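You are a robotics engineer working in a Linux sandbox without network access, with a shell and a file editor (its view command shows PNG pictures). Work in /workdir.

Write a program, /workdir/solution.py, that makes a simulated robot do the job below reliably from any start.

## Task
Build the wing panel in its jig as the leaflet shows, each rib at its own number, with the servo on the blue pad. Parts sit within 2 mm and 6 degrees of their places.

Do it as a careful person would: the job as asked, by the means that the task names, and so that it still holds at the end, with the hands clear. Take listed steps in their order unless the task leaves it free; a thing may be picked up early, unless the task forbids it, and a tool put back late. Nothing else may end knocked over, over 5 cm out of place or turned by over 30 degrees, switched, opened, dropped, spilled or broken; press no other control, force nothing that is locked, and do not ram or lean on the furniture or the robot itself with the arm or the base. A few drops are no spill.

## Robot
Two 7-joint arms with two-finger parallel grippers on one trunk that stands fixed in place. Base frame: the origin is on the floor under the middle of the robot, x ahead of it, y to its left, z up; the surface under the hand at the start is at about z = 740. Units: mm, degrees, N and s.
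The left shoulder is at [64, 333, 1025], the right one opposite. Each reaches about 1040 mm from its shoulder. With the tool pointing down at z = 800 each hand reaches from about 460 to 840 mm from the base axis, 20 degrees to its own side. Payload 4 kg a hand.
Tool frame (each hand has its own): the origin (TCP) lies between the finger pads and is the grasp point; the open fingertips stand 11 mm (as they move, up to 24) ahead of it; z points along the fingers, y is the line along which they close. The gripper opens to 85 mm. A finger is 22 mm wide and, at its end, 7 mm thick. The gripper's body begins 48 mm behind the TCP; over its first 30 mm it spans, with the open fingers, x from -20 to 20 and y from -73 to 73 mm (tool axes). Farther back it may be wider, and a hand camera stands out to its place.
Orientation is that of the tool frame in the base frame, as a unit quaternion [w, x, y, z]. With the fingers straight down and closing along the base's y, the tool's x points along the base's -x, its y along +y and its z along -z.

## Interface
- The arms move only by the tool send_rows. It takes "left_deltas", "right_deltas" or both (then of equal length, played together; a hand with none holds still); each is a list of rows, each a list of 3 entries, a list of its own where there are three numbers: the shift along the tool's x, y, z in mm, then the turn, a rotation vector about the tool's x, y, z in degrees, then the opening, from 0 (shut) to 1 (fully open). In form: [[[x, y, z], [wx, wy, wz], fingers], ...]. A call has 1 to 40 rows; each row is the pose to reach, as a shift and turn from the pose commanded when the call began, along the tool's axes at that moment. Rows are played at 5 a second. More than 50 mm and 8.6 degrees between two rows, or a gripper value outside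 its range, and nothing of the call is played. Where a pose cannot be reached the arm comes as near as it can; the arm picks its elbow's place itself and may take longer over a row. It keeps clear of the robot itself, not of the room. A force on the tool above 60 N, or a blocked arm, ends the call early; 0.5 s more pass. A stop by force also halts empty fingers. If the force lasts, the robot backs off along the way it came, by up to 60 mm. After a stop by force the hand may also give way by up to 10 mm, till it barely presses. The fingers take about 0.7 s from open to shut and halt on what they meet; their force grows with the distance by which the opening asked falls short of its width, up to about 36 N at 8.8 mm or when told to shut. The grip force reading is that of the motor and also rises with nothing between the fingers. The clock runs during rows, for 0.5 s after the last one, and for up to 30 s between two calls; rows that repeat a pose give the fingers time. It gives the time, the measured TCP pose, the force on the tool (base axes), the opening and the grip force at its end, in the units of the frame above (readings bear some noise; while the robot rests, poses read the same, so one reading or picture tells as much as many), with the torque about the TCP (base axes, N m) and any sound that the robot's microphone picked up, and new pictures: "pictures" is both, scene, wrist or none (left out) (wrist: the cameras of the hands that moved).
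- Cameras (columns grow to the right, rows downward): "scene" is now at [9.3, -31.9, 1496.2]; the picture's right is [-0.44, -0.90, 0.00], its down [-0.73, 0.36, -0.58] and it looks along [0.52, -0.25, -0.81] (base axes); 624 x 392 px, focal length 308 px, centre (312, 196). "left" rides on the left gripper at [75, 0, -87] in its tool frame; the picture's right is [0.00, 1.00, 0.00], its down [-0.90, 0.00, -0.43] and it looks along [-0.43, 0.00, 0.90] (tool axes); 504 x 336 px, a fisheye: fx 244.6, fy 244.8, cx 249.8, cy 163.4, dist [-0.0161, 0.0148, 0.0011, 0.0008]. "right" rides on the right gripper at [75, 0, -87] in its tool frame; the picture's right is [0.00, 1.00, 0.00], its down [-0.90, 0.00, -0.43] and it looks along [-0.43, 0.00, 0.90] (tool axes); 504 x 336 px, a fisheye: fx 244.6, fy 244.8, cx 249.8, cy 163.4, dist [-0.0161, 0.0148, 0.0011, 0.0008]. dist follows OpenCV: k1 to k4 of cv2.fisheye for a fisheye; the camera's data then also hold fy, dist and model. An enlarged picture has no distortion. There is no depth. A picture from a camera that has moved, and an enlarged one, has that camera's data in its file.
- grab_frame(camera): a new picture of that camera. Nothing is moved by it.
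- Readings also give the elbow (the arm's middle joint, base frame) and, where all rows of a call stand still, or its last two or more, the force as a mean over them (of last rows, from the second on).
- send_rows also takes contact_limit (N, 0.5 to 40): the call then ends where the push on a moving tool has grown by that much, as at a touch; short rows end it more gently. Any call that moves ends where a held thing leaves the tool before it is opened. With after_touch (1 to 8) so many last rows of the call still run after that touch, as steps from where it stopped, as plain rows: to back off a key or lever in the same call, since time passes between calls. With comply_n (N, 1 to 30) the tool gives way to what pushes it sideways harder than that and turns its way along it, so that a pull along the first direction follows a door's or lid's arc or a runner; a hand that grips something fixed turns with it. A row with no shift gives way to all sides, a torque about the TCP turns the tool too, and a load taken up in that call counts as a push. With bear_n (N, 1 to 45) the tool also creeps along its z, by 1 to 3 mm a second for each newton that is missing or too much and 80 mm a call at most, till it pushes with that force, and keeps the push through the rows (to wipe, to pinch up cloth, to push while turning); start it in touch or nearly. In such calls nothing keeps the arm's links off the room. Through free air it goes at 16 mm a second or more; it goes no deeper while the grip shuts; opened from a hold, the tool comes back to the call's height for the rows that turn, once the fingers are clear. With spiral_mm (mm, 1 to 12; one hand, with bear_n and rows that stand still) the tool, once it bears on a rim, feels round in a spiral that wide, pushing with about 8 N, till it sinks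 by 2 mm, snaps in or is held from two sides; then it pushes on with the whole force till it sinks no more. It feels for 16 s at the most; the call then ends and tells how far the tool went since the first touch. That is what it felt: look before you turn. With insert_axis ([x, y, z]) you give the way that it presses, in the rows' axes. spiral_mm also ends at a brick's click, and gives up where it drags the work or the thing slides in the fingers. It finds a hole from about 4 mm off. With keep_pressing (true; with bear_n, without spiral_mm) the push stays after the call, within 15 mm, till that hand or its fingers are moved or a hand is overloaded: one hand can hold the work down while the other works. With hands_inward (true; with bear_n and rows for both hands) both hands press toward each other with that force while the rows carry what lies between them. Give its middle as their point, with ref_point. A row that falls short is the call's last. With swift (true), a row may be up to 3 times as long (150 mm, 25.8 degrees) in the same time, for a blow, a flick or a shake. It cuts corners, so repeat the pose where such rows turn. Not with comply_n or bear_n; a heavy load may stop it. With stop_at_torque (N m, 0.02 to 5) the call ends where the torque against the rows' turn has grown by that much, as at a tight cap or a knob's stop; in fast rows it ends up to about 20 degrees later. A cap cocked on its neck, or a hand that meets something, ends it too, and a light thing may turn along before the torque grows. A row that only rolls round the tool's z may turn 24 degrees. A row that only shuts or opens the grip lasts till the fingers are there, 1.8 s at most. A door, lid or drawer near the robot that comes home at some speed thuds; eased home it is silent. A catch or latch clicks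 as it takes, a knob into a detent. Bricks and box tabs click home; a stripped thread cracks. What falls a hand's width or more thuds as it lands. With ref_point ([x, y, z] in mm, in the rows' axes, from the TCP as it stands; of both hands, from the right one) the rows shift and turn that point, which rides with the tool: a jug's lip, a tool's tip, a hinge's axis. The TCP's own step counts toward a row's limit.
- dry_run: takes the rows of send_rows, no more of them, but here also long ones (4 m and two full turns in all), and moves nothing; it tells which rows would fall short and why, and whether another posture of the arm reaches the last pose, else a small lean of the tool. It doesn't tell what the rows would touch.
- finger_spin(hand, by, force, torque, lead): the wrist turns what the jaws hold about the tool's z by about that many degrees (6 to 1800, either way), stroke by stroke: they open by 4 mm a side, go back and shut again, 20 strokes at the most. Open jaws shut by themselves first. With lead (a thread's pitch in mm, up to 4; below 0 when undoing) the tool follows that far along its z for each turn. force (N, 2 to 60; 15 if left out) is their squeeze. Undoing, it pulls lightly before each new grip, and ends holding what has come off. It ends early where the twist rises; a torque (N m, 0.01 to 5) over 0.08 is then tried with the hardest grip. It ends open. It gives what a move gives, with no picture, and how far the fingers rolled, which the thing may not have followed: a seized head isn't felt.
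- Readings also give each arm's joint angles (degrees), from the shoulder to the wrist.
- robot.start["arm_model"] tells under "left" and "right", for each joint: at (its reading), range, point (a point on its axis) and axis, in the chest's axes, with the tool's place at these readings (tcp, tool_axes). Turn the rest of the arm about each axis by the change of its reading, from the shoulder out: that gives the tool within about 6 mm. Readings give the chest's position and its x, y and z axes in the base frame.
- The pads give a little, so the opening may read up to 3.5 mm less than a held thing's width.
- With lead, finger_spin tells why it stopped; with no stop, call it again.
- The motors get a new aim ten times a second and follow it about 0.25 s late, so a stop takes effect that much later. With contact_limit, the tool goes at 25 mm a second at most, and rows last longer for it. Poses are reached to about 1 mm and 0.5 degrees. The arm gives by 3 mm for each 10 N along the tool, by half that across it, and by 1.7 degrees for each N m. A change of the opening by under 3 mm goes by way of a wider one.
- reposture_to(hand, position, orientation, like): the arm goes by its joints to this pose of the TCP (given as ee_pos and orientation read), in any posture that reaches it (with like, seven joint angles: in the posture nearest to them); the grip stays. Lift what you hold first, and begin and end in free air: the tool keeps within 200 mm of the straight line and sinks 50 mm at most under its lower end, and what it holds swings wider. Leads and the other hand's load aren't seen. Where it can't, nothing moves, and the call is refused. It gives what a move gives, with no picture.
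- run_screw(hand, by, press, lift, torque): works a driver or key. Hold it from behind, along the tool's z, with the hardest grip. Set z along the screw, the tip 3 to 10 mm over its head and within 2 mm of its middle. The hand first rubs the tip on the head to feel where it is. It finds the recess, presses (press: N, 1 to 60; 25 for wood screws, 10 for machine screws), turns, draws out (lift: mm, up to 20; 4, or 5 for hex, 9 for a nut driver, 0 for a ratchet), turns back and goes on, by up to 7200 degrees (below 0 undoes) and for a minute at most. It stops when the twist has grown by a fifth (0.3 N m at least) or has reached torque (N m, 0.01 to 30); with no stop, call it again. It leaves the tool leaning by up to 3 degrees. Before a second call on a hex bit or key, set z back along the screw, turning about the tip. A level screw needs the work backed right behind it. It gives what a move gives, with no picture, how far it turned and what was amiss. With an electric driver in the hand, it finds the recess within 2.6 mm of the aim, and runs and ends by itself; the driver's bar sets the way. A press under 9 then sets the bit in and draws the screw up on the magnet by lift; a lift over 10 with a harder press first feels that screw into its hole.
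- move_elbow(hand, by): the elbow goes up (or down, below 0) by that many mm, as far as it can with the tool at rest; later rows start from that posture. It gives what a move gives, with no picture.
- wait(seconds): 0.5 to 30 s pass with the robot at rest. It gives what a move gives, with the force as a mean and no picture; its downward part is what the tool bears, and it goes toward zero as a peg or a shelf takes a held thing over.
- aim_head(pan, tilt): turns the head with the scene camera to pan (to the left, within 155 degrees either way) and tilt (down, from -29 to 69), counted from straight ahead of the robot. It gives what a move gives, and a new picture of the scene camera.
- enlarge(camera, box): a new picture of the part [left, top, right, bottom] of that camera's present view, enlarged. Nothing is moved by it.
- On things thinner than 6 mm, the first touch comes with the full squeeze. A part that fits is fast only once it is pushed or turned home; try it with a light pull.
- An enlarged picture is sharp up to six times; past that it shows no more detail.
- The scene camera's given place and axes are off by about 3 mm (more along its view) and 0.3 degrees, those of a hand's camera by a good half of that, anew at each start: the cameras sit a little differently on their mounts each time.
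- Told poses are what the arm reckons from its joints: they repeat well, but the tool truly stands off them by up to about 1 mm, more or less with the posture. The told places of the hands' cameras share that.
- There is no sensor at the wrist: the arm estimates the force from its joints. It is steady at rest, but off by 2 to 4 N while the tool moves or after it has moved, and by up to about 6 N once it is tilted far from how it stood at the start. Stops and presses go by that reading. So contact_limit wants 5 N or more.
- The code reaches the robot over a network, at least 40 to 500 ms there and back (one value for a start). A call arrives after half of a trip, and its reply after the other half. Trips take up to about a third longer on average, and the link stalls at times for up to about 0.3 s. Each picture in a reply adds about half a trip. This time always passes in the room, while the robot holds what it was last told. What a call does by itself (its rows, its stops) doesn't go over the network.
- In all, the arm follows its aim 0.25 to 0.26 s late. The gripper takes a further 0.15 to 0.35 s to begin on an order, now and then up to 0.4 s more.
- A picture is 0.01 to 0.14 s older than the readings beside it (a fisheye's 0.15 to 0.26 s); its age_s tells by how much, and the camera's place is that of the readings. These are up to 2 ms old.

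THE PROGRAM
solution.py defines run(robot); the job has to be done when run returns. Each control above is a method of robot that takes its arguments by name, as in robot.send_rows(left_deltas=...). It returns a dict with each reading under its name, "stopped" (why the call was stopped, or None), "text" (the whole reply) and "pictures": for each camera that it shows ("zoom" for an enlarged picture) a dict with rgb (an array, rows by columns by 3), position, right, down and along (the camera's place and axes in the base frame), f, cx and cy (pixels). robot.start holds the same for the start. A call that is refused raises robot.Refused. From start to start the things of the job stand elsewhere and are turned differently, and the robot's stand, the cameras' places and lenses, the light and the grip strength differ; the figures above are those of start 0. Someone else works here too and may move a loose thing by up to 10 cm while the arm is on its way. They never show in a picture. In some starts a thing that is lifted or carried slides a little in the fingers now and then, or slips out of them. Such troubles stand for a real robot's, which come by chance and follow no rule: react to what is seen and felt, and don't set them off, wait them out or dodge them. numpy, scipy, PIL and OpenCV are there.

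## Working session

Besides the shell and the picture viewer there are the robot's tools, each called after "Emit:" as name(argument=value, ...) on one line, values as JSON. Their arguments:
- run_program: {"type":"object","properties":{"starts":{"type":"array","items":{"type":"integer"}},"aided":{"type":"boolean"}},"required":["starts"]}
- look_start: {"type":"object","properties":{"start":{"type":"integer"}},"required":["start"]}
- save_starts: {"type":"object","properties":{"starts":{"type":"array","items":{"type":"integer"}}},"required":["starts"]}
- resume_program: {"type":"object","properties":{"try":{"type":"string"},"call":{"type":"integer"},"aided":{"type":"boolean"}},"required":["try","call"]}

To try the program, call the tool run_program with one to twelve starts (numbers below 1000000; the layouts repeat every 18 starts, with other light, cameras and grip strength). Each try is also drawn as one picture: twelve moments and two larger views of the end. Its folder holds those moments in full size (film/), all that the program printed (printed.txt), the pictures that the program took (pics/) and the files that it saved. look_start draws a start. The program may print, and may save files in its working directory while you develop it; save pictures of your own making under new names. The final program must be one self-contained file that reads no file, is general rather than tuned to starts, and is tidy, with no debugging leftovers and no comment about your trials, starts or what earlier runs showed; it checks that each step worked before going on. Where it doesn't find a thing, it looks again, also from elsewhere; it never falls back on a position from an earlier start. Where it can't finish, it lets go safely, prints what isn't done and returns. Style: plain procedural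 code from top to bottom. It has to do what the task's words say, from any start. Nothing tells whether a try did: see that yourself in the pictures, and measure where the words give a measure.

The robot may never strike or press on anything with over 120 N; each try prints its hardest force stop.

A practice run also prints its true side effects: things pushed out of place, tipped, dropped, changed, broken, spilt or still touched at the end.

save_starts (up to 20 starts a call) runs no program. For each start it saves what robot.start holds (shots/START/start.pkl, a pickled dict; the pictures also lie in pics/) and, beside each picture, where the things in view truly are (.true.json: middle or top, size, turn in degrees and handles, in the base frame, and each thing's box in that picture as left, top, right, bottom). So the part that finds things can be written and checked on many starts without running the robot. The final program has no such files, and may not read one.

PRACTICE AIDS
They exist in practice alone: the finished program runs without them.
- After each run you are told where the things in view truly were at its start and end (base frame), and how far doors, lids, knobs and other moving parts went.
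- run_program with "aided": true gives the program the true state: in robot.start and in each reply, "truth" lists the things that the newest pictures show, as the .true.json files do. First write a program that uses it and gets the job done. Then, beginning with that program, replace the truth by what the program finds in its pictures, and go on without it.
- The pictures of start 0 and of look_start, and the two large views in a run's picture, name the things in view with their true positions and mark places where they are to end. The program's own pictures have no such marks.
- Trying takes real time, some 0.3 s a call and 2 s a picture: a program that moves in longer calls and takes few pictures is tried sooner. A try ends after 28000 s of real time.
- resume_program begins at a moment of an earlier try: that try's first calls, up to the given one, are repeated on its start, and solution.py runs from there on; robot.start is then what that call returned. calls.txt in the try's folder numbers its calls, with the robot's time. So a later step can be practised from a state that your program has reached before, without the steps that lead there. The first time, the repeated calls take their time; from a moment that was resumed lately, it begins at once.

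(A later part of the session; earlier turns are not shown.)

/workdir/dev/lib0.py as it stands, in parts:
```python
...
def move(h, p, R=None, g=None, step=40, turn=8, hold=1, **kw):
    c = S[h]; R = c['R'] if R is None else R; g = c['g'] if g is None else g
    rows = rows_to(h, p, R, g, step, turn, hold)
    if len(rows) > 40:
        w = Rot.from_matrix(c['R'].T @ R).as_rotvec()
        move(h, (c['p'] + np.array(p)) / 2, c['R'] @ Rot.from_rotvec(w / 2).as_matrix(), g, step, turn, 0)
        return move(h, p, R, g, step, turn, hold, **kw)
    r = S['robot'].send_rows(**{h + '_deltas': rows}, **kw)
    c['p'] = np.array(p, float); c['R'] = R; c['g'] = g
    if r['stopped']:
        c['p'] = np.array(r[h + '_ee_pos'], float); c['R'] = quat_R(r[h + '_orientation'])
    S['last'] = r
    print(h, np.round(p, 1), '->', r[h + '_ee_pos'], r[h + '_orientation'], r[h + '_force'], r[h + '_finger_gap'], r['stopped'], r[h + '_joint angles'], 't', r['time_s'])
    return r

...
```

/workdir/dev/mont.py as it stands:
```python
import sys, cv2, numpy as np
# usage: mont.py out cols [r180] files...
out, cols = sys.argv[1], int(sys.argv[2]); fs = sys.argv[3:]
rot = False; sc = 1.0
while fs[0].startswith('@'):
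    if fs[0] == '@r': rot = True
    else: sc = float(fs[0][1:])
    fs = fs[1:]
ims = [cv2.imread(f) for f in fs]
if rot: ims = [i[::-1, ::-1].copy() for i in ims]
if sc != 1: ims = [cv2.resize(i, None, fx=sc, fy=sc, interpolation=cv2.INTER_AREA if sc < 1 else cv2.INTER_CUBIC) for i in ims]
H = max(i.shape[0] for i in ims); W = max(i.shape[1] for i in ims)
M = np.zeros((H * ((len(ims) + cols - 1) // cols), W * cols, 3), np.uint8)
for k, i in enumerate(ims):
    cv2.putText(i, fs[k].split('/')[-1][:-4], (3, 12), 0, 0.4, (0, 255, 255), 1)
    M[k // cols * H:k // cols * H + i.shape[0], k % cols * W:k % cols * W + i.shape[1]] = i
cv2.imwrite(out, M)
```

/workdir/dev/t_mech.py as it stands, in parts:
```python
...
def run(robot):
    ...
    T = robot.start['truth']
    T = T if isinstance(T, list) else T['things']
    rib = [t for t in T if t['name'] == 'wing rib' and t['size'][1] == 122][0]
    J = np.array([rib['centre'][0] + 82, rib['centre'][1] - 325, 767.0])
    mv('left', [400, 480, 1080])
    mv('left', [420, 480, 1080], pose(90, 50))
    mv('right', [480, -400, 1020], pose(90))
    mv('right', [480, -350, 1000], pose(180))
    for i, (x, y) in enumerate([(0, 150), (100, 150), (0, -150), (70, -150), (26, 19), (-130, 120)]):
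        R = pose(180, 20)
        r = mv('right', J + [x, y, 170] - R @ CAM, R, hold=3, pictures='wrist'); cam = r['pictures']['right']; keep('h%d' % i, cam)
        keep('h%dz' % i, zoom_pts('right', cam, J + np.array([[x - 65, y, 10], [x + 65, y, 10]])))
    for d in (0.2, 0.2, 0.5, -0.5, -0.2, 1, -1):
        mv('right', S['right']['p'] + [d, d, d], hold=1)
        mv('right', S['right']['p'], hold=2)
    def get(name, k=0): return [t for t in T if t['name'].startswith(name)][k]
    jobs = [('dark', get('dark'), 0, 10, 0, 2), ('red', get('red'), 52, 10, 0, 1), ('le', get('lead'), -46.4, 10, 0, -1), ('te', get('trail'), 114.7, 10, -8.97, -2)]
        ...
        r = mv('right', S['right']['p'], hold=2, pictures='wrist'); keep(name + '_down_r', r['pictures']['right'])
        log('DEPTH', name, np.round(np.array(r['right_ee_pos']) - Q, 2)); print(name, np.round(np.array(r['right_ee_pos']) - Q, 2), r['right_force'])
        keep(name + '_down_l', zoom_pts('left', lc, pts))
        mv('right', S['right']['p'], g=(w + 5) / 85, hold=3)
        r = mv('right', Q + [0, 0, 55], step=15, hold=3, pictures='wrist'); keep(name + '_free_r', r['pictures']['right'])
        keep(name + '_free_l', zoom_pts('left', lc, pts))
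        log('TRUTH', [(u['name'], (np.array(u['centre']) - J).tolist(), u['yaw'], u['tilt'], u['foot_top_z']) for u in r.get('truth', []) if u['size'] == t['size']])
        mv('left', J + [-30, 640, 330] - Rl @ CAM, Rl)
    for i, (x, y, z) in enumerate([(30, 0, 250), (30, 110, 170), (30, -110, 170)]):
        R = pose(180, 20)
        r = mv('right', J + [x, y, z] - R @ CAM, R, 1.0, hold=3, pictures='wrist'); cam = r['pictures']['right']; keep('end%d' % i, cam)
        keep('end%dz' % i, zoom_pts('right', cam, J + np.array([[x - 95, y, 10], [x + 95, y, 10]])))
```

Emit:
run_program(starts=[3], aided=true)

```text
start 3: the program ran to its end; ended at 548 s after 308 calls; force stops 0; side effects: none; picture: runs/009_start3/film.png
truly, at the start (base frame, mm): leading edge strip middle [540.0, -612.0, 765.0], turned -180.0 degrees; dark comb spar middle [540.0, -643.0, 767.0], turned -180.0 degrees; red comb spar middle [540.0, -672.0, 765.0], turned -180.0 degrees; trailing edge strip middle [540.0, -708.0, 763.0], turned -180.0 degrees; carbon spar middle [540.0, -744.0, 763.0], turned -180.0 degrees; spruce stringer middle [540.0, -773.0, 763.0], turned -180.0 degrees; spruce stringer middle [540.0, -802.0, 763.0], turned -180.0 degrees; wing rib middle [622.0, -75.0, 767.0], turned -90.0 degrees; wing rib middle [622.0, 5.0, 767.0], turned -90.0 degrees; wing rib middle [622.0, -115.0, 767.0], turned -90.0 degrees; wing rib middle [622.0, -35.0, 767.0], turned -90.0 degrees; wing rib middle [438.0, -15.0, 767.0], turned -90.0 degrees; wing rib middle [438.0, -95.0, 767.0], turned -90.0 degrees; wing rib middle [438.0, 25.0, 767.0], turned -90.0 degrees; wing rib middle [438.0, -135.0, 767.0], turned -90.0 degrees; wing rib middle [438.0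, -55.0, 767.0], turned -90.0 degrees
truly, at the end (base frame, mm): leading edge strip middle [541.0, -612.0, 765.0], turned -180.0 degrees; dark comb spar middle [541.0, -656.0, 751.0], turned 180.0 degrees; red comb spar middle [540.0, -680.0, 753.0], turned -180.0 degrees; trailing edge strip middle [541.0, -710.0, 765.0], turned -180.0 degrees; carbon spar middle [520.0, -378.0, 788.0], turned -90.0 degrees; spruce stringer middle [497.0, -379.0, 784.0], turned -90.0 degrees; spruce stringer middle [545.0, -378.0, 787.0], turned -90.0 degrees; wing rib middle [564.0, -228.0, 777.0], turned -90.0 degrees; wing rib middle [561.0, -266.0, 777.0], turned -90.0 degrees; wing rib middle [558.0, -304.0, 777.0], turned -90.0 degrees; wing rib middle [555.0, -343.0, 777.0], turned -90.0 degrees; wing rib middle [552.0, -380.0, 777.0], turned -90.0 degrees; wing rib middle [549.0, -418.0, 777.0], turned -90.0 degrees; wing rib middle [546.0, -456.0, 777.0], turned -90.0 degrees; wing rib middle [543.0, -494.0, 777.0], turned -90.0 degrees; wing rib middle [540.0, -532.0, 777.0], turned -90.0 degrees
dark [ 0.2 -0.5 -2.5] [-0.6, 0.0, -1.2]
red [ 0.1  0.1 -3.1] [-0.5, -1.1, 0.8]
le [ 0.  -0.2 -2.5] [-0.6, -0.5, 0.5]
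te [-0.24  0.37 -2.8 ] [-0.4, -0.8, 0.8]
rib1 [ 0.   0.3 -3.5] [-0.8, -2.3, -0.3]
rib2 [ 0.4  0.4 -2.2] [-0.8, -1.1, -0.5]
rib3 [-0.1  0.1 -2.8] [0.4, -0.6, 0.1]
rib4 [ 0.5 -0.7 -2.9] [-2.3, -1.5, -0.2]
rib5 [ 0.2  0.2 -2.6] [-0.9, -2.0, -0.2]
rib6 [ 0.4  0.  -3.1] [-0.5, -0.3, -0.6]
rib7 [ 0.7  0.3 -2.6] [-0.3, -1.2, -0.1]
rib8 [-0.2 -0.2 -2.7] [-0.7, -0.8, -1.8]
rib9 [ 0.2 -0.3 -3.6] [-2.3, 0.5, 1.1]
carbon [ 0.1 -0.3 -2.6] [-0.6, 0.2, 0.0]
st0 [ 0.1 -0.4 -2.9] [-0.3, -0.3, -0.1]
st1 [ 0.  -0.3 -3. ] [-2.0, -0.4, 0.0]
```

```bash
cd /workdir; head -48 runs/009_start3/log.txt | cut -c1-230; P=runs/009_start3; python3 dev/mont.py v/m.png 3 $P/dark_pre.png $P/dark_hov_r.png $P/dark_hov_lf.png $P/rib3_hov_l.png $P/rib3_hov_lf.png $P/rib3_hov_r.png $P/end0.png $P/end0z.png $P/st1_hov_l.png
```

```text
left [ 400  480 1080] res [ 0.1  0.3 -0.4] [ 0.   -0.11 -0.  ] F [1.0, 0.9, -0.9] gap 85.2 None 4.6 []
left [ 420  480 1080] res [ 0.8  0.1 -0.4] [-0.2  -0.25 -0.15] F [1.3, -1.2, -0.4] gap 85.2 None 8.1 []
right [ 480 -400 1020] res [-0.9  0.   0.5] [-0.   -0.16  0.16] F [0.0, -0.6, -0.4] gap 85.2 None 11.4 []
right [ 480 -350 1000] res [-0.6 -0.3  0.3] [-0.   -0.11  0.23] F [-0.5, 0.9, -0.1] gap 85.2 None 14.8 []
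right [ 479.3 -230.   829.6] res [-0.78 -0.5   1.3 ] [ 0.07 -0.04  0.25] F [-0.9, -1.5, -0.2] gap 85.2 None 17.3 []
right [ 579.3 -230.   829.6] res [-0.18  0.1   0.8 ] [ 0.07 -0.04  0.25] F [-0.7, -0.1, -0.3] gap 85.2 None 19.6 []
right [ 479.3 -530.   829.6] res [-0.88  0.1   0.  ] [-0.04 -0.04  0.23] F [0.1, 0.7, -0.2] gap 85.2 None 23.0 []
right [ 549.3 -530.   829.6] res [-0.18  0.2   0.  ] [-0.04 -0.04  0.23] F [-1.0, -1.0, 0.3] gap 85.2 None 25.2 []
right [ 505.3 -361.   829.6] res [-0.28  0.1   0.6 ] [-0.04 -0.04  0.23] F [0.0, -1.1, 0.4] gap 85.2 None 28.0 []
right [ 349.3 -260.   829.6] res [ 22.02 -12.8    1.2 ] [-0.13  0.3   0.09] F [-1.0, -0.2, -0.7] gap 85.2 None 34.5 ['right hand out of reach, approached as far as the arm can: row 5 (row 5: joint 4 at its end (1 is at the shoulde
right [ 349.5 -259.8  829.8] res [ 21.92 -13.1    1.  ] [-0.13  0.3   0.09] F [-1.3, -0.8, -0.5] gap 85.2 None 36.0 []
right [ 349.5 -259.8  829.8] res [ 21.92 -13.1    1.  ] [-0.13  0.3   0.09] F [-2.0, -0.3, -0.6] gap 85.2 None 37.4 []
right [ 349.7 -259.6  830. ] res [ 21.72 -13.3    0.8 ] [-0.13  0.3   0.09] F [-1.7, -0.5, -0.8] gap 85.2 None 38.5 []
right [ 349.7 -259.6  830. ] res [ 21.72 -13.3    0.8 ] [-0.13  0.3   0.09] F [-1.5, -0.6, -1.1] gap 85.2 None 39.8 []
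right [ 350.2 -259.1  830.5] res [ 21.92 -13.     1.5 ] [-0.02  0.3   0.11] F [-0.8, -2.6, -0.8] gap 85.2 None 40.9 []
right [ 350.2 -259.1  830.5] res [ 21.82 -13.     1.4 ] [-0.02  0.3   0.11] F [-0.4, -2.0, -0.4] gap 85.2 None 42.2 []
right [ 349.7 -259.6  830. ] res [ 21.72 -13.6    0.7 ] [-0.02  0.3   0.11] F [1.0, -1.2, -0.7] gap 85.2 None 43.4 []
right [ 349.7 -259.6  830. ] res [ 21.82 -13.6    0.8 ] [-0.02  0.3   0.11] F [0.8, -0.8, -1.0] gap 85.2 None 44.7 []
right [ 349.5 -259.8  829.8] res [ 22.02 -13.4    1.  ] [-0.02  0.3   0.11] F [0.3, -0.5, -0.8] gap 85.2 None 45.8 []
right [ 349.5 -259.8  829.8] res [ 22.02 -13.4    1.  ] [-0.02  0.3   0.11] F [0.2, -0.9, -1.6] gap 85.2 None 47.1 []
right [ 350.5 -258.8  830.8] res [ 21.52 -13.1    1.1 ] [-0.02  0.3   0.11] F [-0.6, -0.8, -1.4] gap 85.2 None 48.2 []
right [ 350.5 -258.8  830.8] res [ 21.42 -13.1    1.  ] [-0.02  0.3   0.11] F [-0.1, -0.9, -1.8] gap 85.2 None 49.5 []
right [ 349.5 -259.8  829.8] res [ 21.92 -13.3    0.9 ] [-0.02  0.3   0.11] F [0.1, -0.9, -0.5] gap 85.2 None 50.6 []
right [ 349.5 -259.8  829.8] res [ 22.02 -13.3    1.  ] [-0.02  0.3   0.11] F [-0.2, -0.5, -0.7] gap 85.2 None 52.0 []
===== dark 0
right [ 521. -643.  847.] res [ 21.6 -13.6   0.2] [ 0.11 -0.    0.  ] F [-0.2, -0.7, -0.8] gap 16.8 None 55.6 []
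right [ 521. -643.  787.] res [ 21.3 -13.9  11.7] [ 0.46 -0.23  0.11] F [-5.1, 0.6, 19.7] gap 17.3 None 57.6 []
right [ 521. -643.  787.] res [ 21.3 -13.9   1.1] [-0.11  0.    0.  ] F [-0.9, -1.3, 2.8] gap 0.0 None 59.5 []
right [ 521. -643.  842.] res [ 22.2 -13.3   0.1] [-0.11  0.11  0.11] F [-0.4, -1.5, -1.1] gap 0.0 None 61.3 []
right [ 520. -399.  853.] res [ 22.  -12.7  -0.2] [ 0.    0.16 -0.08] F [0.7, -1.6, 0.4] gap 0.0 None 64.6 []
left [ 370.  -128.4  863.6] res [-0.6  -0.46 -0.22] [-0.01  0.    0.  ] F [2.3, -1.2, 0.2] gap 85.2 None 68.9 []
right [ 520. -399.  815.] res [ 21.2 -13.1   0.2] [ 0.    0.16 -0.16] F [-1.1, -0.7, -0.3] gap 0.0 None 70.8 []
right [ 498.8 -385.9  814.8] res [ 21.5 -13.5   0.7] [ 0.    0.16 -0.16] F [0.9, 0.0, -0.5] gap 0.0 None 72.3 []
right [ 498.8 -385.9  799.8] res [ 21.3 -13.4   0.4] [ 0.    0.16 -0.16] F [-0.9, 0.3, -0.1] gap 0.0 None 74.8 []
right [ 498.8 -385.9  799.8] res [ 21.4 -13.6   0.7] [ 0.    0.16 -0.16] F [-0.6, 0.0, -1.2] gap 0.0 None 76.1 []
DEPTH dark [ 0.2 -0.5 -2.5]
right [ 498.8 -385.9  799.8] res [ 21.4 -13.5   0.7] [ 0.    0.16 -0.16] F [-0.4, -0.3, -0.9] gap 10.1 None 78.5 []
right [ 520. -399.  858.] res [ 21.6 -13.4   0.3] [ 0.    0.16 -0.16] F [-0.6, -1.0, 0.3] gap 10.1 None 80.8 []
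TRUTH [('dark comb spar', [21.0, -263.0, -1.0], -180.0, 90, [764.0, 769.0])]
left [490.  241.6 983.6] res [-0.4   0.54 -0.32] [-0.01  0.    0.  ] F [1.6, -3.1, 0.0] gap 85.2 None 84.4 []
===== red 0
right [ 521. -672.  846.] res [ 21.5 -13.6   0.6] [-0.23  0.34 -0.11] F [-1.5, 0.0, -0.8] gap 14.9 None 88.1 []
right [ 521. -672.  786.] res [ 22.  -14.5   4.6] [-0.34  0.11 -0.23] F [-1.7, -1.9, 8.2] gap 15.6 None 90.2 []
right [ 521. -672.  786.] res [ 21.6 -13.2   0.3] [ 0.34  0.34 -0.23] F [-0.5, -0.6, -0.3] gap 0.0 None 92.1 []
right [ 521. -672.  841.] res [ 21.8 -12.8   0.5] [ 0.34  0.34 -0.11] F [0.0, 1.5, -1.5] gap 0.0 None 93.8 []
right [ 572. -399.  852.] res [ 21.8 -12.7   0.7] [-0.24  0.24  0.16] F [0.2, -1.1, -1.3] gap 0.0 None 97.1 []
left [ 370.  -128.4  863.6] res [-0.3   0.34 -0.32] [-0.12 -0.11 -0.04] F [0.9, -2.1, -0.5] gap 85.2 None 100.2 []
right [ 572. -399.  814.] res [ 21.5 -12.8   0.4] [-0.08  0.24  0.08] F [-1.0, -1.0, -0.3] gap 0.0 None 102.1 []
```

View /workdir/v/m.png

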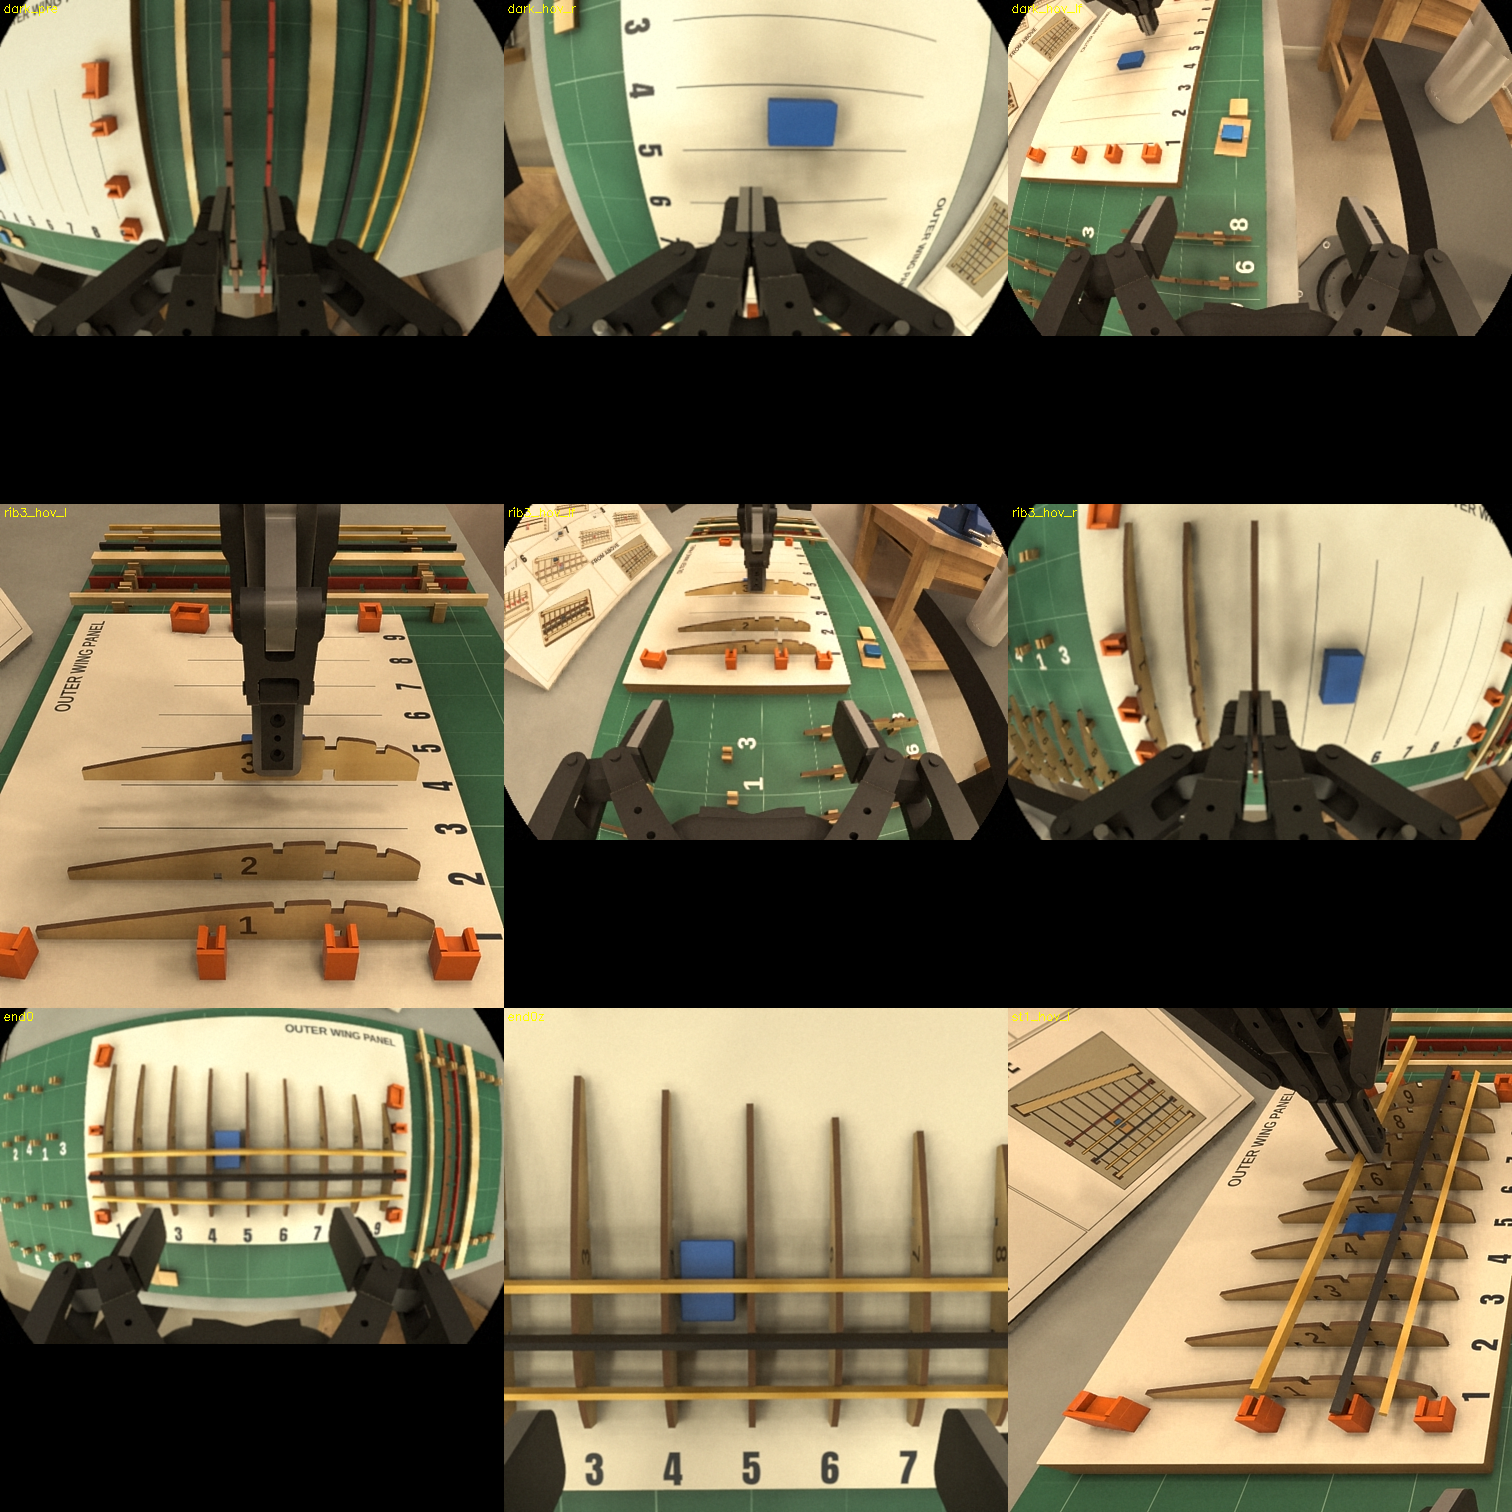

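```bash
cd /workdir; grep "out of reach" runs/009_start3/log.txt | head -2 | cut -c120-700; grep -A14 -E "===== rib(3|4|5|6)" runs/009_start3/log.txt | grep -E "^right|====" | cut -c1-140; cat runs/009_start3/printed.txt | grep -i -E "TXT|STOP" | head
```

```text
ight hand out of reach, approached as far as the arm can: row 5 (row 5: joint 4 at its end (1 is at the shoulder); short by 26.0 mm and 0.0 degrees)']
===== rib3 0
right [ 611. -115.  850.] res [-1.  -0.3 -0.7] [0.   0.11 0.  ] F [-0.2, 0.1, -0.4] gap 14.9 None 237.3 []
right [ 611. -115.  790.] res [-1.   0.1 -1. ] [0.   0.11 0.  ] F [-0.3, -0.6, 0.5] gap 14.9 None 239.3 []
right [ 611. -115.  790.] res [-1.   0.3 -0.8] [0.11 0.11 0.  ] F [-0.1, 0.5, -0.4] gap 3.1 None 241.2 []
right [ 611. -115.  845.] res [-0.9 -0.1 -0.8] [0.   0.11 0.  ] F [0.3, -1.0, -0.5] gap 3.1 None 242.9 []
right [ 546. -304.  860.] res [-0.9  0.  -0.9] [0.   0.11 0.  ] F [-1.6, 0.2, -1.7] gap 3.1 None 245.0 []
right [ 546. -304.  827.] res [-0.7 -0.1 -1.1] [0.   0.11 0.  ] F [-2.0, -0.2, 0.1] gap 3.1 None 249.7 []
right [ 546.7 -303.9  828.1] res [-0.7 -0.1 -0.7] [0.   0.11 0.  ] F [-1.6, -0.3, -0.4] gap 3.1 None 251.2 []
right [ 546.7 -303.9  808.1] res [-1.1 -0.1 -1.4] [-0.11  0.11  0.  ] F [-0.1, -0.3, -0.2] gap 3.1 None 254.2 []
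right [ 546.7 -303.9  808.1] res [-0.8  0.  -0.9] [0.   0.11 0.  ] F [0.4, -0.6, 0.1] gap 3.1 None 255.5 []
right [ 546.7 -303.9  808.1] res [-0.9  0.  -1. ] [0.   0.11 0.  ] F [0.6, -0.1, -0.2] gap 7.9 None 257.5 []
right [ 546. -304.  865.] res [-0.7  0.5 -1.2] [0.   0.11 0.  ] F [-2.0, -1.1, -0.9] gap 7.9 None 259.6 []
===== rib4 0
right [614. -35. 850.] res [-0.5  0.2 -0.8] [0.   0.11 0.  ] F [-2.6, -1.1, -1.0] gap 14.9 None 265.7 []
right [614. -35. 790.] res [-0.9  0.  -0.6] [0.   0.11 0.  ] F [-0.3, -0.5, 0.8] gap 14.9 None 267.7 []
right [614. -35. 790.] res [-1.   0.3 -0.5] [0.11 0.11 0.  ] F [-0.1, -0.2, 0.0] gap 3.1 None 269.9 []
right [614. -35. 845.] res [-0.9  0.  -0.7] [0.   0.11 0.  ] F [-0.5, -0.9, -0.6] gap 3.1 None 271.6 []
right [ 546. -342.  860.] res [-1.1 -0.2 -1. ] [-0.11  0.11  0.  ] F [-0.6, -1.3, -1.1] gap 3.1 None 274.1 []
right [ 546. -342.  827.] res [-1.4  0.6 -1. ] [0.   0.11 0.  ] F [-0.7, -0.6, 0.7] gap 3.1 None 279.1 []
right [ 547.4 -342.6  828. ] res [-0.7  0.1 -0.7] [-0.11  0.11  0.  ] F [0.0, -1.1, -1.1] gap 3.1 None 280.6 []
right [ 547.4 -342.6  808. ] res [-1.   0.  -1.2] [-0.11  0.11  0.  ] F [-1.7, -1.1, 0.3] gap 3.1 None 283.5 []
right [ 547.4 -342.6  808. ] res [-0.9 -0.1 -0.9] [-0.11  0.11  0.  ] F [-2.3, -1.5, -0.2] gap 3.1 None 284.9 []
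right [ 547.4 -342.6  808. ] res [-0.9  0.  -0.9] [0.   0.11 0.  ] F [-2.0, -0.7, -0.5] gap 7.9 None 286.8 []
right [ 546. -342.  865.] res [-0.5 -0.2 -0.9] [-0.11  0.    0.  ] F [-0.6, -0.5, -0.4] gap 7.9 None 288.9 []
===== rib5 0
right [433. -15. 850.] res [-1.  -0.3 -0.4] [0.   0.11 0.  ] F [-1.6, -1.4, 0.9] gap 14.9 None 295.6 []
right [433. -15. 790.] res [-0.9 -0.2 -0.3] [0.   0.11 0.  ] F [-1.1, -1.0, -0.6] gap 14.9 None 297.6 []
right [433. -15. 790.] res [-0.8  0.3  0. ] [0.11 0.11 0.  ] F [-0.3, 1.4, 0.3] gap 3.1 None 299.7 []
right [433. -15. 845.] res [-1.  0.  0.] [0.   0.11 0.  ] F [-1.8, 0.3, -0.9] gap 3.1 None 301.4 []
right [ 546. -380.  860.] res [-0.7 -0.4 -1.3] [-0.11  0.11  0.  ] F [-2.2, 0.0, -0.2] gap 3.1 None 304.5 []
right [ 546. -380.  827.] res [-0.9 -0.1 -1.2] [-0.11  0.11  0.  ] F [-1.0, -0.7, 0.7] gap 3.1 None 309.7 []
right [ 546.9 -379.9  828.2] res [-0.5  0.2 -1.1] [-0.11  0.    0.  ] F [-0.3, -0.8, -0.2] gap 3.1 None 311.2 []
right [ 546.9 -379.9  808.2] res [-0.8  0.2 -1.2] [-0.11  0.11  0.  ] F [-0.5, -2.5, 0.1] gap 3.1 None 314.1 []
right [ 546.9 -379.9  808.2] res [-0.7  0.1 -0.8] [-0.11  0.    0.  ] F [-0.9, -2.0, -0.2] gap 3.1 None 315.4 []
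right [ 546.9 -379.9  808.2] res [-0.7  0.1 -0.8] [-0.11  0.    0.  ] F [-0.8, -2.2, -0.1] gap 7.9 None 317.4 []
right [ 546. -380.  865.] res [-0.1  0.1 -1.4] [-0.11  0.    0.  ] F [-0.8, -0.9, -0.2] gap 7.9 None 319.5 []
===== rib6 0
right [436. -95. 850.] res [-0.8  0.1  0. ] [0.   0.11 0.  ] F [-1.0, 0.0, 0.3] gap 14.9 None 326.1 []
right [436. -95. 790.] res [-0.7  0.1 -0.2] [0.   0.11 0.  ] F [-0.1, -0.7, 0.6] gap 14.9 None 328.1 []
right [436. -95. 790.] res [-0.6  0.1  0. ] [0.   0.11 0.  ] F [-0.7, -1.0, 1.1] gap 3.1 None 330.1 []
right [436. -95. 845.] res [-1.2 -0.3 -0.2] [0.   0.11 0.  ] F [-0.6, -1.6, 0.5] gap 3.1 None 331.8 []
right [ 546. -418.  860.] res [-0.8 -0.7 -0.7] [-0.11  0.    0.  ] F [-0.8, 0.3, 0.6] gap 3.1 None 334.5 []
right [ 546. -418.  827.] res [-0.7  0.  -1.1] [-0.11  0.    0.  ] F [-1.2, 0.4, 0.1] gap 3.1 None 339.5 []
right [ 546.7 -418.   828.1] res [-0.6 -0.5 -1. ] [-0.11  0.    0.  ] F [-1.2, -0.7, 0.3] gap 3.1 None 341.0 []
right [ 546.7 -418.   808.1] res [-0.4  0.1 -1.5] [-0.11  0.11  0.  ] F [-0.5, -0.5, 0.1] gap 3.1 None 343.9 []
right [ 546.7 -418.   808.1] res [-0.3  0.  -1.2] [-0.11  0.    0.  ] F [-0.5, -0.3, -0.6] gap 3.1 None 345.2 []
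right [ 546.7 -418.   808.1] res [-0.3  0.1 -1.2] [-0.11  0.    0.  ] F [0.2, -0.3, -0.9] gap 7.9 None 347.2 []
right [ 546. -418.  865.] res [-0.9 -0.2 -1.2] [-0.11  0.    0.  ] F [-1.0, -1.5, -0.3] gap 7.9 None 349.4 []
```

```bash
cd /workdir; python3 - <<'E'
s=open('dev/lib0.py').read()
s=s.replace("    if r['stopped']:\n","    if r['stopped'] or 'out of reach' in r['text']:\n")
open('dev/lib0.py','w').write(s)
s=open('dev/t_mech.py').read()
a=s.index("    for i, (x, y) in enumerate([(0, 150)"); b=s.index("    def get(name")
s=s[:a]+s[b:]
s=s.replace("    for i, (x, y, z) in enumerate([(30, 0, 250)","    for i, (x, y, z) in enumerate([(30, 0, 250)")
open('dev/t_mech.py','w').write(s)
E
cat dev/lib0.py dev/t_mech.py > solution.py; P=runs/009_start3; python3 dev/mont.py v/m.png 3 $P/h0z.png $P/h1z.png $P/h2z.png $P/h3z.png $P/h4z.png $P/h5z.png
```

```text
(no output)
```

View /workdir/v/m.png

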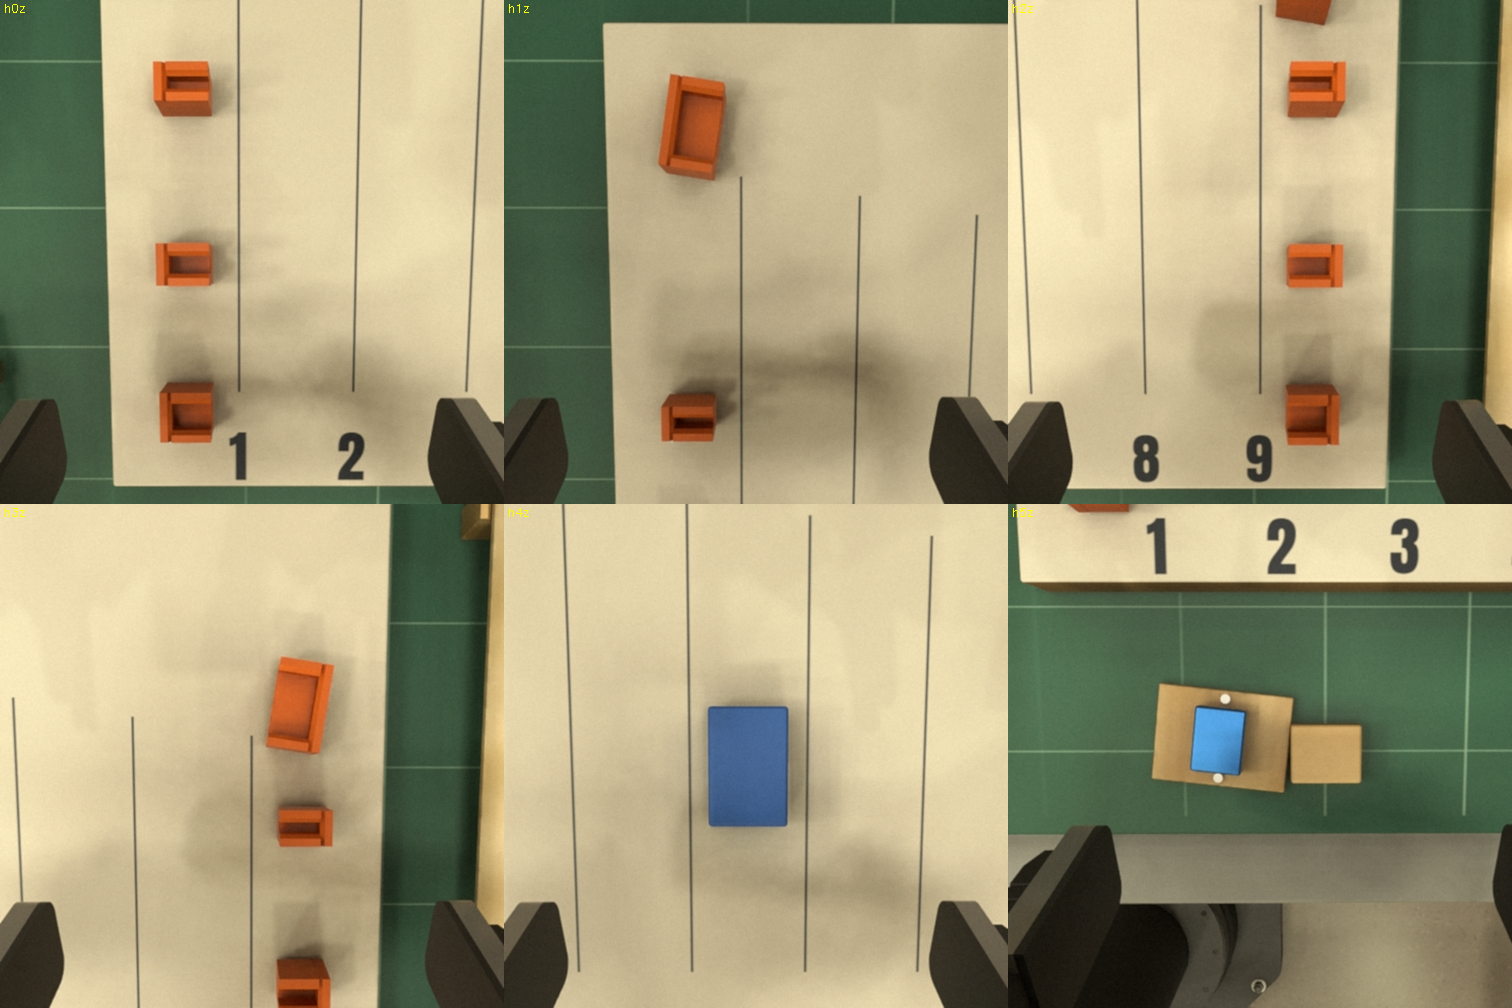

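Emit:
run_program(starts=[3], aided=true)

```text
start 3: the program ran to its end; ended at 512 s after 282 calls; force stops 0; side effects: none; picture: runs/010_start3/film.png
truly, at the start (base frame, mm): leading edge strip middle [540.0, -612.0, 765.0], turned -180.0 degrees; dark comb spar middle [540.0, -643.0, 767.0], turned -180.0 degrees; red comb spar middle [540.0, -672.0, 765.0], turned -180.0 degrees; trailing edge strip middle [540.0, -708.0, 763.0], turned -180.0 degrees; carbon spar middle [540.0, -744.0, 763.0], turned -180.0 degrees; spruce stringer middle [540.0, -773.0, 763.0], turned -180.0 degrees; spruce stringer middle [540.0, -802.0, 763.0], turned -180.0 degrees; wing rib middle [622.0, -75.0, 767.0], turned -90.0 degrees; wing rib middle [622.0, 5.0, 767.0], turned -90.0 degrees; wing rib middle [622.0, -115.0, 767.0], turned -90.0 degrees; wing rib middle [622.0, -35.0, 767.0], turned -90.0 degrees; wing rib middle [438.0, -15.0, 767.0], turned -90.0 degrees; wing rib middle [438.0, -95.0, 767.0], turned -90.0 degrees; wing rib middle [438.0, 25.0, 767.0], turned -90.0 degrees; wing rib middle [438.0, -135.0, 767.0], turned -90.0 degrees; wing rib middle [438.0, -55.0, 767.0], turned -90.0 degrees
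truly, at the end (base frame, mm): leading edge strip middle [473.0, -380.0, 781.0], turned -90.0 degrees; dark comb spar middle [520.0, -380.0, 783.0], turned -90.0 degrees; red comb spar middle [572.0, -380.0, 781.0], turned -90.0 degrees; trailing edge strip middle [635.0, -380.0, 779.0], turned -99.0 degrees; carbon spar middle [521.0, -380.0, 795.0], turned -90.0 degrees; spruce stringer middle [498.0, -379.0, 793.0], turned -90.0 degrees; spruce stringer middle [544.0, -379.0, 797.0], turned -90.0 degrees; wing rib middle [563.0, -228.0, 787.0], turned -90.0 degrees; wing rib middle [561.0, -266.0, 787.0], turned -90.0 degrees; wing rib middle [558.0, -304.0, 787.0], turned -90.0 degrees; wing rib middle [555.0, -342.0, 787.0], turned -90.0 degrees; wing rib middle [552.0, -380.0, 787.0], turned -90.0 degrees; wing rib middle [549.0, -418.0, 787.0], turned -90.0 degrees; wing rib middle [546.0, -456.0, 787.0], turned -90.0 degrees; wing rib middle [543.0, -494.0, 787.0], turned -90.0 degrees; wing rib middle [540.0, -532.0, 787.0], turned -90.0 degrees
dark [-0.1 -0.4  4.4] [-1.2, 0.5, -0.4]
red [ 0.1  0.5 -0.1] [-2.8, 0.6, 5.5]
le [ 0.2  0.9 -2.1] [0.6, -1.3, 1.9]
te [ 0.36  0.57 -2.7 ] [1.0, 1.4, -1.4]
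rib1 [-0.5  0.2  8.9] [-2.5, -1.3, 1.1]
rib2 [1.4 0.2 2.4] [2.1, -0.1, -1.1]
rib3 [ 0.1 -0.1  5.9] [-0.3, -0.1, 0.3]
rib4 [ 0.6 -0.1 -1.1] [-0.8, -0.7, 4.0]
rib5 [ 0.4  0.  -0.4] [-1.7, -0.7, 5.0]
rib6 [1.2 0.4 2.5] [0.2, -2.2, 1.8]
rib7 [ 0.  -0.4  6.7] [-1.6, -0.9, -0.4]
rib8 [0.  0.4 3.1] [-1.2, -1.1, 1.7]
rib9 [ 0.3 -0.1 -1.1] [-1.9, 0.0, 2.9]
carbon [ 0.7 -0.3  7.8] [0.0, -1.6, -0.1]
st0 [-1.3  0.  -1.7] [-3.0, -0.5, 3.8]
st1 [-0.1  0.2  5.3] [-1.7, 0.6, 1.2]
```

```bash
cd /workdir; grep -E -B2 -A4 "DEPTH (dark|rib1|rib3|rib4|carbon|st1|le|te)" runs/010_start3/log.txt | grep -v "^left" | cut -c1-330 | sed 's/stopped in row/SR/; s/the force on the tool changed by as much as was asked; the commanded pose now lies on the row.s line, as far along as the tool got//' | cut -c1-200;  P=runs/010_start3; python3 dev/mont.py v/m.png 3 $P/dark_hov_l.png $P/dark_down_l.png $P/te_down_l.png $P/rib1_hov_l.png $P/rib1_down_l.png $P/rib1_free_l.png $P/rib7_hov_l.png $P/rib7_down_l.png $P/rib7_free_l.png
```

```text
right [ 519.8 -399.3  799.7] res [0.1 0.  7.3] [0. 0. 0.] F [-1.3, 0.7, 0.3] gap 4.8 SR 5 (right hand):  37.1 []
right [ 519.9 -399.3  807. ] res [ 0.  -0.1  0.4] [ 0.08 -0.24  0.  ] F [-1.2, 0.5, -0.4] gap 4.8 None 38.5 []
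DEPTH dark [-0.1 -0.4  4.4]
right [ 519.9 -399.3  807. ] res [ 0.  -0.3  0.1] [ 0.49 -0.16  0.32] F [0.4, -1.6, -0.9] gap 10.1 None 40.8 []
right [ 520. -399.  858.] res [-0.9 -0.3  0.1] [ 0.49 -0.16  0.32] F [-1.2, 0.8, -1.1] gap 10.1 None 42.9 []
TRUTH [('dark comb spar', [0.0, 0.0, 20.0], -90.0, 5, [777.0, 797.0])]
--
right [ 474.  -398.4  797. ] res [-0.2  0.3  0.9] [ 0.49 -0.32  0.16] F [-0.8, -2.1, 3.4] gap 7.9 None 99.7 []
right [ 474.  -398.4  797. ] res [-0.2  0.3  0.9] [ 0.57 -0.41  0.16] F [0.6, -1.3, 1.9] gap 7.9 None 101.0 []
DEPTH le [ 0.2  0.9 -2.1]
right [ 474.  -398.4  797. ] res [-0.1  0.   0.1] [ 0.57 -0.41  0.16] F [-0.6, -1.5, -0.4] gap 12.5 None 103.4 []
right [ 473.6 -399.   855. ] res [-0.2 -0.4 -0.6] [ 0.49 -0.32  0.16] F [-0.9, -1.5, -0.8] gap 12.5 None 105.5 []
TRUTH [('leading edge strip', [-47.0, 1.0, 14.0], -90.0, 0, [777.0, 786.0])]
--
right [ 632.  -399.1  795.4] res [0.22 0.94 0.9 ] [ 0.71 -0.3   0.21] F [0.6, 0.3, -0.7] gap 18.0 None 131.0 []
right [ 632.  -399.1  795.4] res [0.12 0.94 0.9 ] [ 0.62 -0.37  0.21] F [1.0, 1.4, -1.4] gap 18.0 None 132.3 []
DEPTH te [ 0.36  0.57 -2.7 ]
right [ 632.  -399.1  795.4] res [0.22 0.64 0.6 ] [ 0.71 -0.3   0.21] F [-0.5, -1.1, -1.5] gap 22.3 None 134.9 []
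right [ 631.7 -398.8  854. ] res [-0.64  0.17  0.7 ] [ 0.71 -0.3   0.21] F [-0.4, -1.5, -1.1] gap 22.3 None 137.1 []
TRUTH [('trailing edge strip', [114.0, 0.0, 12.0], -99.0, 0, [777.0, 782.0])]
--
right [ 547.1 -227.9  805.8] res [-1.8  0.  13. ] [0. 0. 0.] F [-2.5, -1.1, 0.9] gap 3.1 SR 6 (right hand):  160.5 []
right [ 545.3 -227.9  818.8] res [0.2 0.1 0.1] [0. 0. 0.] F [-2.5, -1.3, 1.1] gap 3.1 None 161.9 []
DEPTH rib1 [-0.5  0.2  8.9]
right [ 545.3 -227.9  818.8] res [0.2 0.1 0.1] [0. 0. 0.] F [-1.8, 0.4, 0.1] gap 7.9 None 163.8 []
right [ 546. -228.  865.] res [ 0.8  0.  -0.2] [0. 0. 0.] F [-0.3, -0.4, -1.1] gap 7.9 None 165.9 []
TRUTH [('wing rib', [45.0, 152.0, 26.0], -90.0, 0, [782.0, 804.0])]
--
right [ 547.6 -303.9  807.2] res [-1.6 -0.2  8.7] [0. 0. 0.] F [-0.4, 0.2, 0.4] gap 3.1 SR 7 (right hand):  216.7 []
right [ 546.  -304.1  815.9] res [0.1 0.  0. ] [ 0.   -0.11  0.  ] F [-0.3, -0.1, 0.3] gap 3.1 None 218.0 []
DEPTH rib3 [ 0.1 -0.1  5.9]
right [ 546.  -304.1  815.9] res [ 0.1  0.  -0.1] [ 0.   -0.11  0.  ] F [0.2, -0.1, -0.9] gap 7.9 None 219.9 []
right [ 546. -304.  865.] res [ 0.  -0.1 -0.3] [ 0.   -0.11  0.  ] F [-1.1, 0.3, -0.9] gap 7.9 None 222.1 []
TRUTH [('wing rib', [38.0, 76.0, 26.0], -90.0, 0, [782.0, 804.0])]
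--
right [ 546.2 -341.8  807.1] res [ 0.1 -0.3  1.9] [-0.   -0.23  0.  ] F [-1.0, -0.6, 4.1] gap 3.1 None 245.9 []
right [ 546.2 -341.8  807.1] res [ 0.4 -0.3  1.8] [-0.   -0.23  0.  ] F [-0.8, -0.7, 4.0] gap 3.1 None 247.2 []
DEPTH rib4 [ 0.6 -0.1 -1.1]
right [ 546.2 -341.8  807.1] res [-0.1  0.2 -0.4] [-0.   -0.23  0.  ] F [-0.9, -0.2, 0.6] gap 7.9 None 249.2 []
right [ 546. -342.  865.] res [-0.5  0.  -0.3] [-0.   -0.23  0.  ] F [-1.3, -0.5, -1.1] gap 7.9 None 251.3 []
TRUTH [('wing rib', [35.0, 38.0, 20.0], -90.0, 0, [777.0, 798.0])]
--
right [ 520.5 -398.8  813.1] res [ 0.7 -0.8 10.7] [0. 0. 0.] F [-1.1, -0.1, -1.1] gap 4.8 SR 4 (right hand):  430.4 []
right [ 521.2 -399.6  823.8] res [-0.5  0.3  0. ] [0. 0. 0.] F [0.0, -1.6, -0.1] gap 4.8 None 431.7 []
DEPTH carbon [ 0.7 -0.3  7.8]
right [ 521.2 -399.6  823.8] res [-0.5  0.4  0. ] [0. 0. 0.] F [-0.7, -1.3, -0.5] gap 10.1 None 434.1 []
right [ 520. -399.  871.] res [-0.5  0.7 -0.3] [0. 0. 0.] F [-1.7, 0.0, -1.5] gap 10.1 None 436.2 []
TRUTH [('carbon spar', [0.0, 0.0, 36.0], -90.0, 3, [792.0, 813.0])]
--
right [ 544.5 -399.3  813. ] res [-0.6  0.6  8.3] [0. 0. 0.] F [-1.6, 0.8, 1.7] gap 4.1 SR 5 (right hand):  492.9 []
right [ 543.9 -398.7  821.3] res [ 0.  -0.1  0. ] [0. 0. 0.] F [-1.7, 0.6, 1.2] gap 4.1 None 494.2 []
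DEPTH st1 [-0.1  0.2  5.3]
right [ 543.9 -398.7  821.3] res [ 0.  -0.1  0. ] [0. 0. 0.] F [-1.5, 0.2, 0.2] gap 10.1 None 496.1 []
right [ 544. -399.  871.] res [ 0.  -0.3 -0.2] [0. 0. 0.] F [0.3, -0.1, -1.6] gap 10.1 None 498.3 []
TRUTH [('spruce stringer', [-22.0, 1.0, 26.0], -90.0, 0, [791.0, 795.0]), ('spruce stringer', [24.0, 1.0, 30.0], -90.0, 57, [794.0, 800.0])]
```

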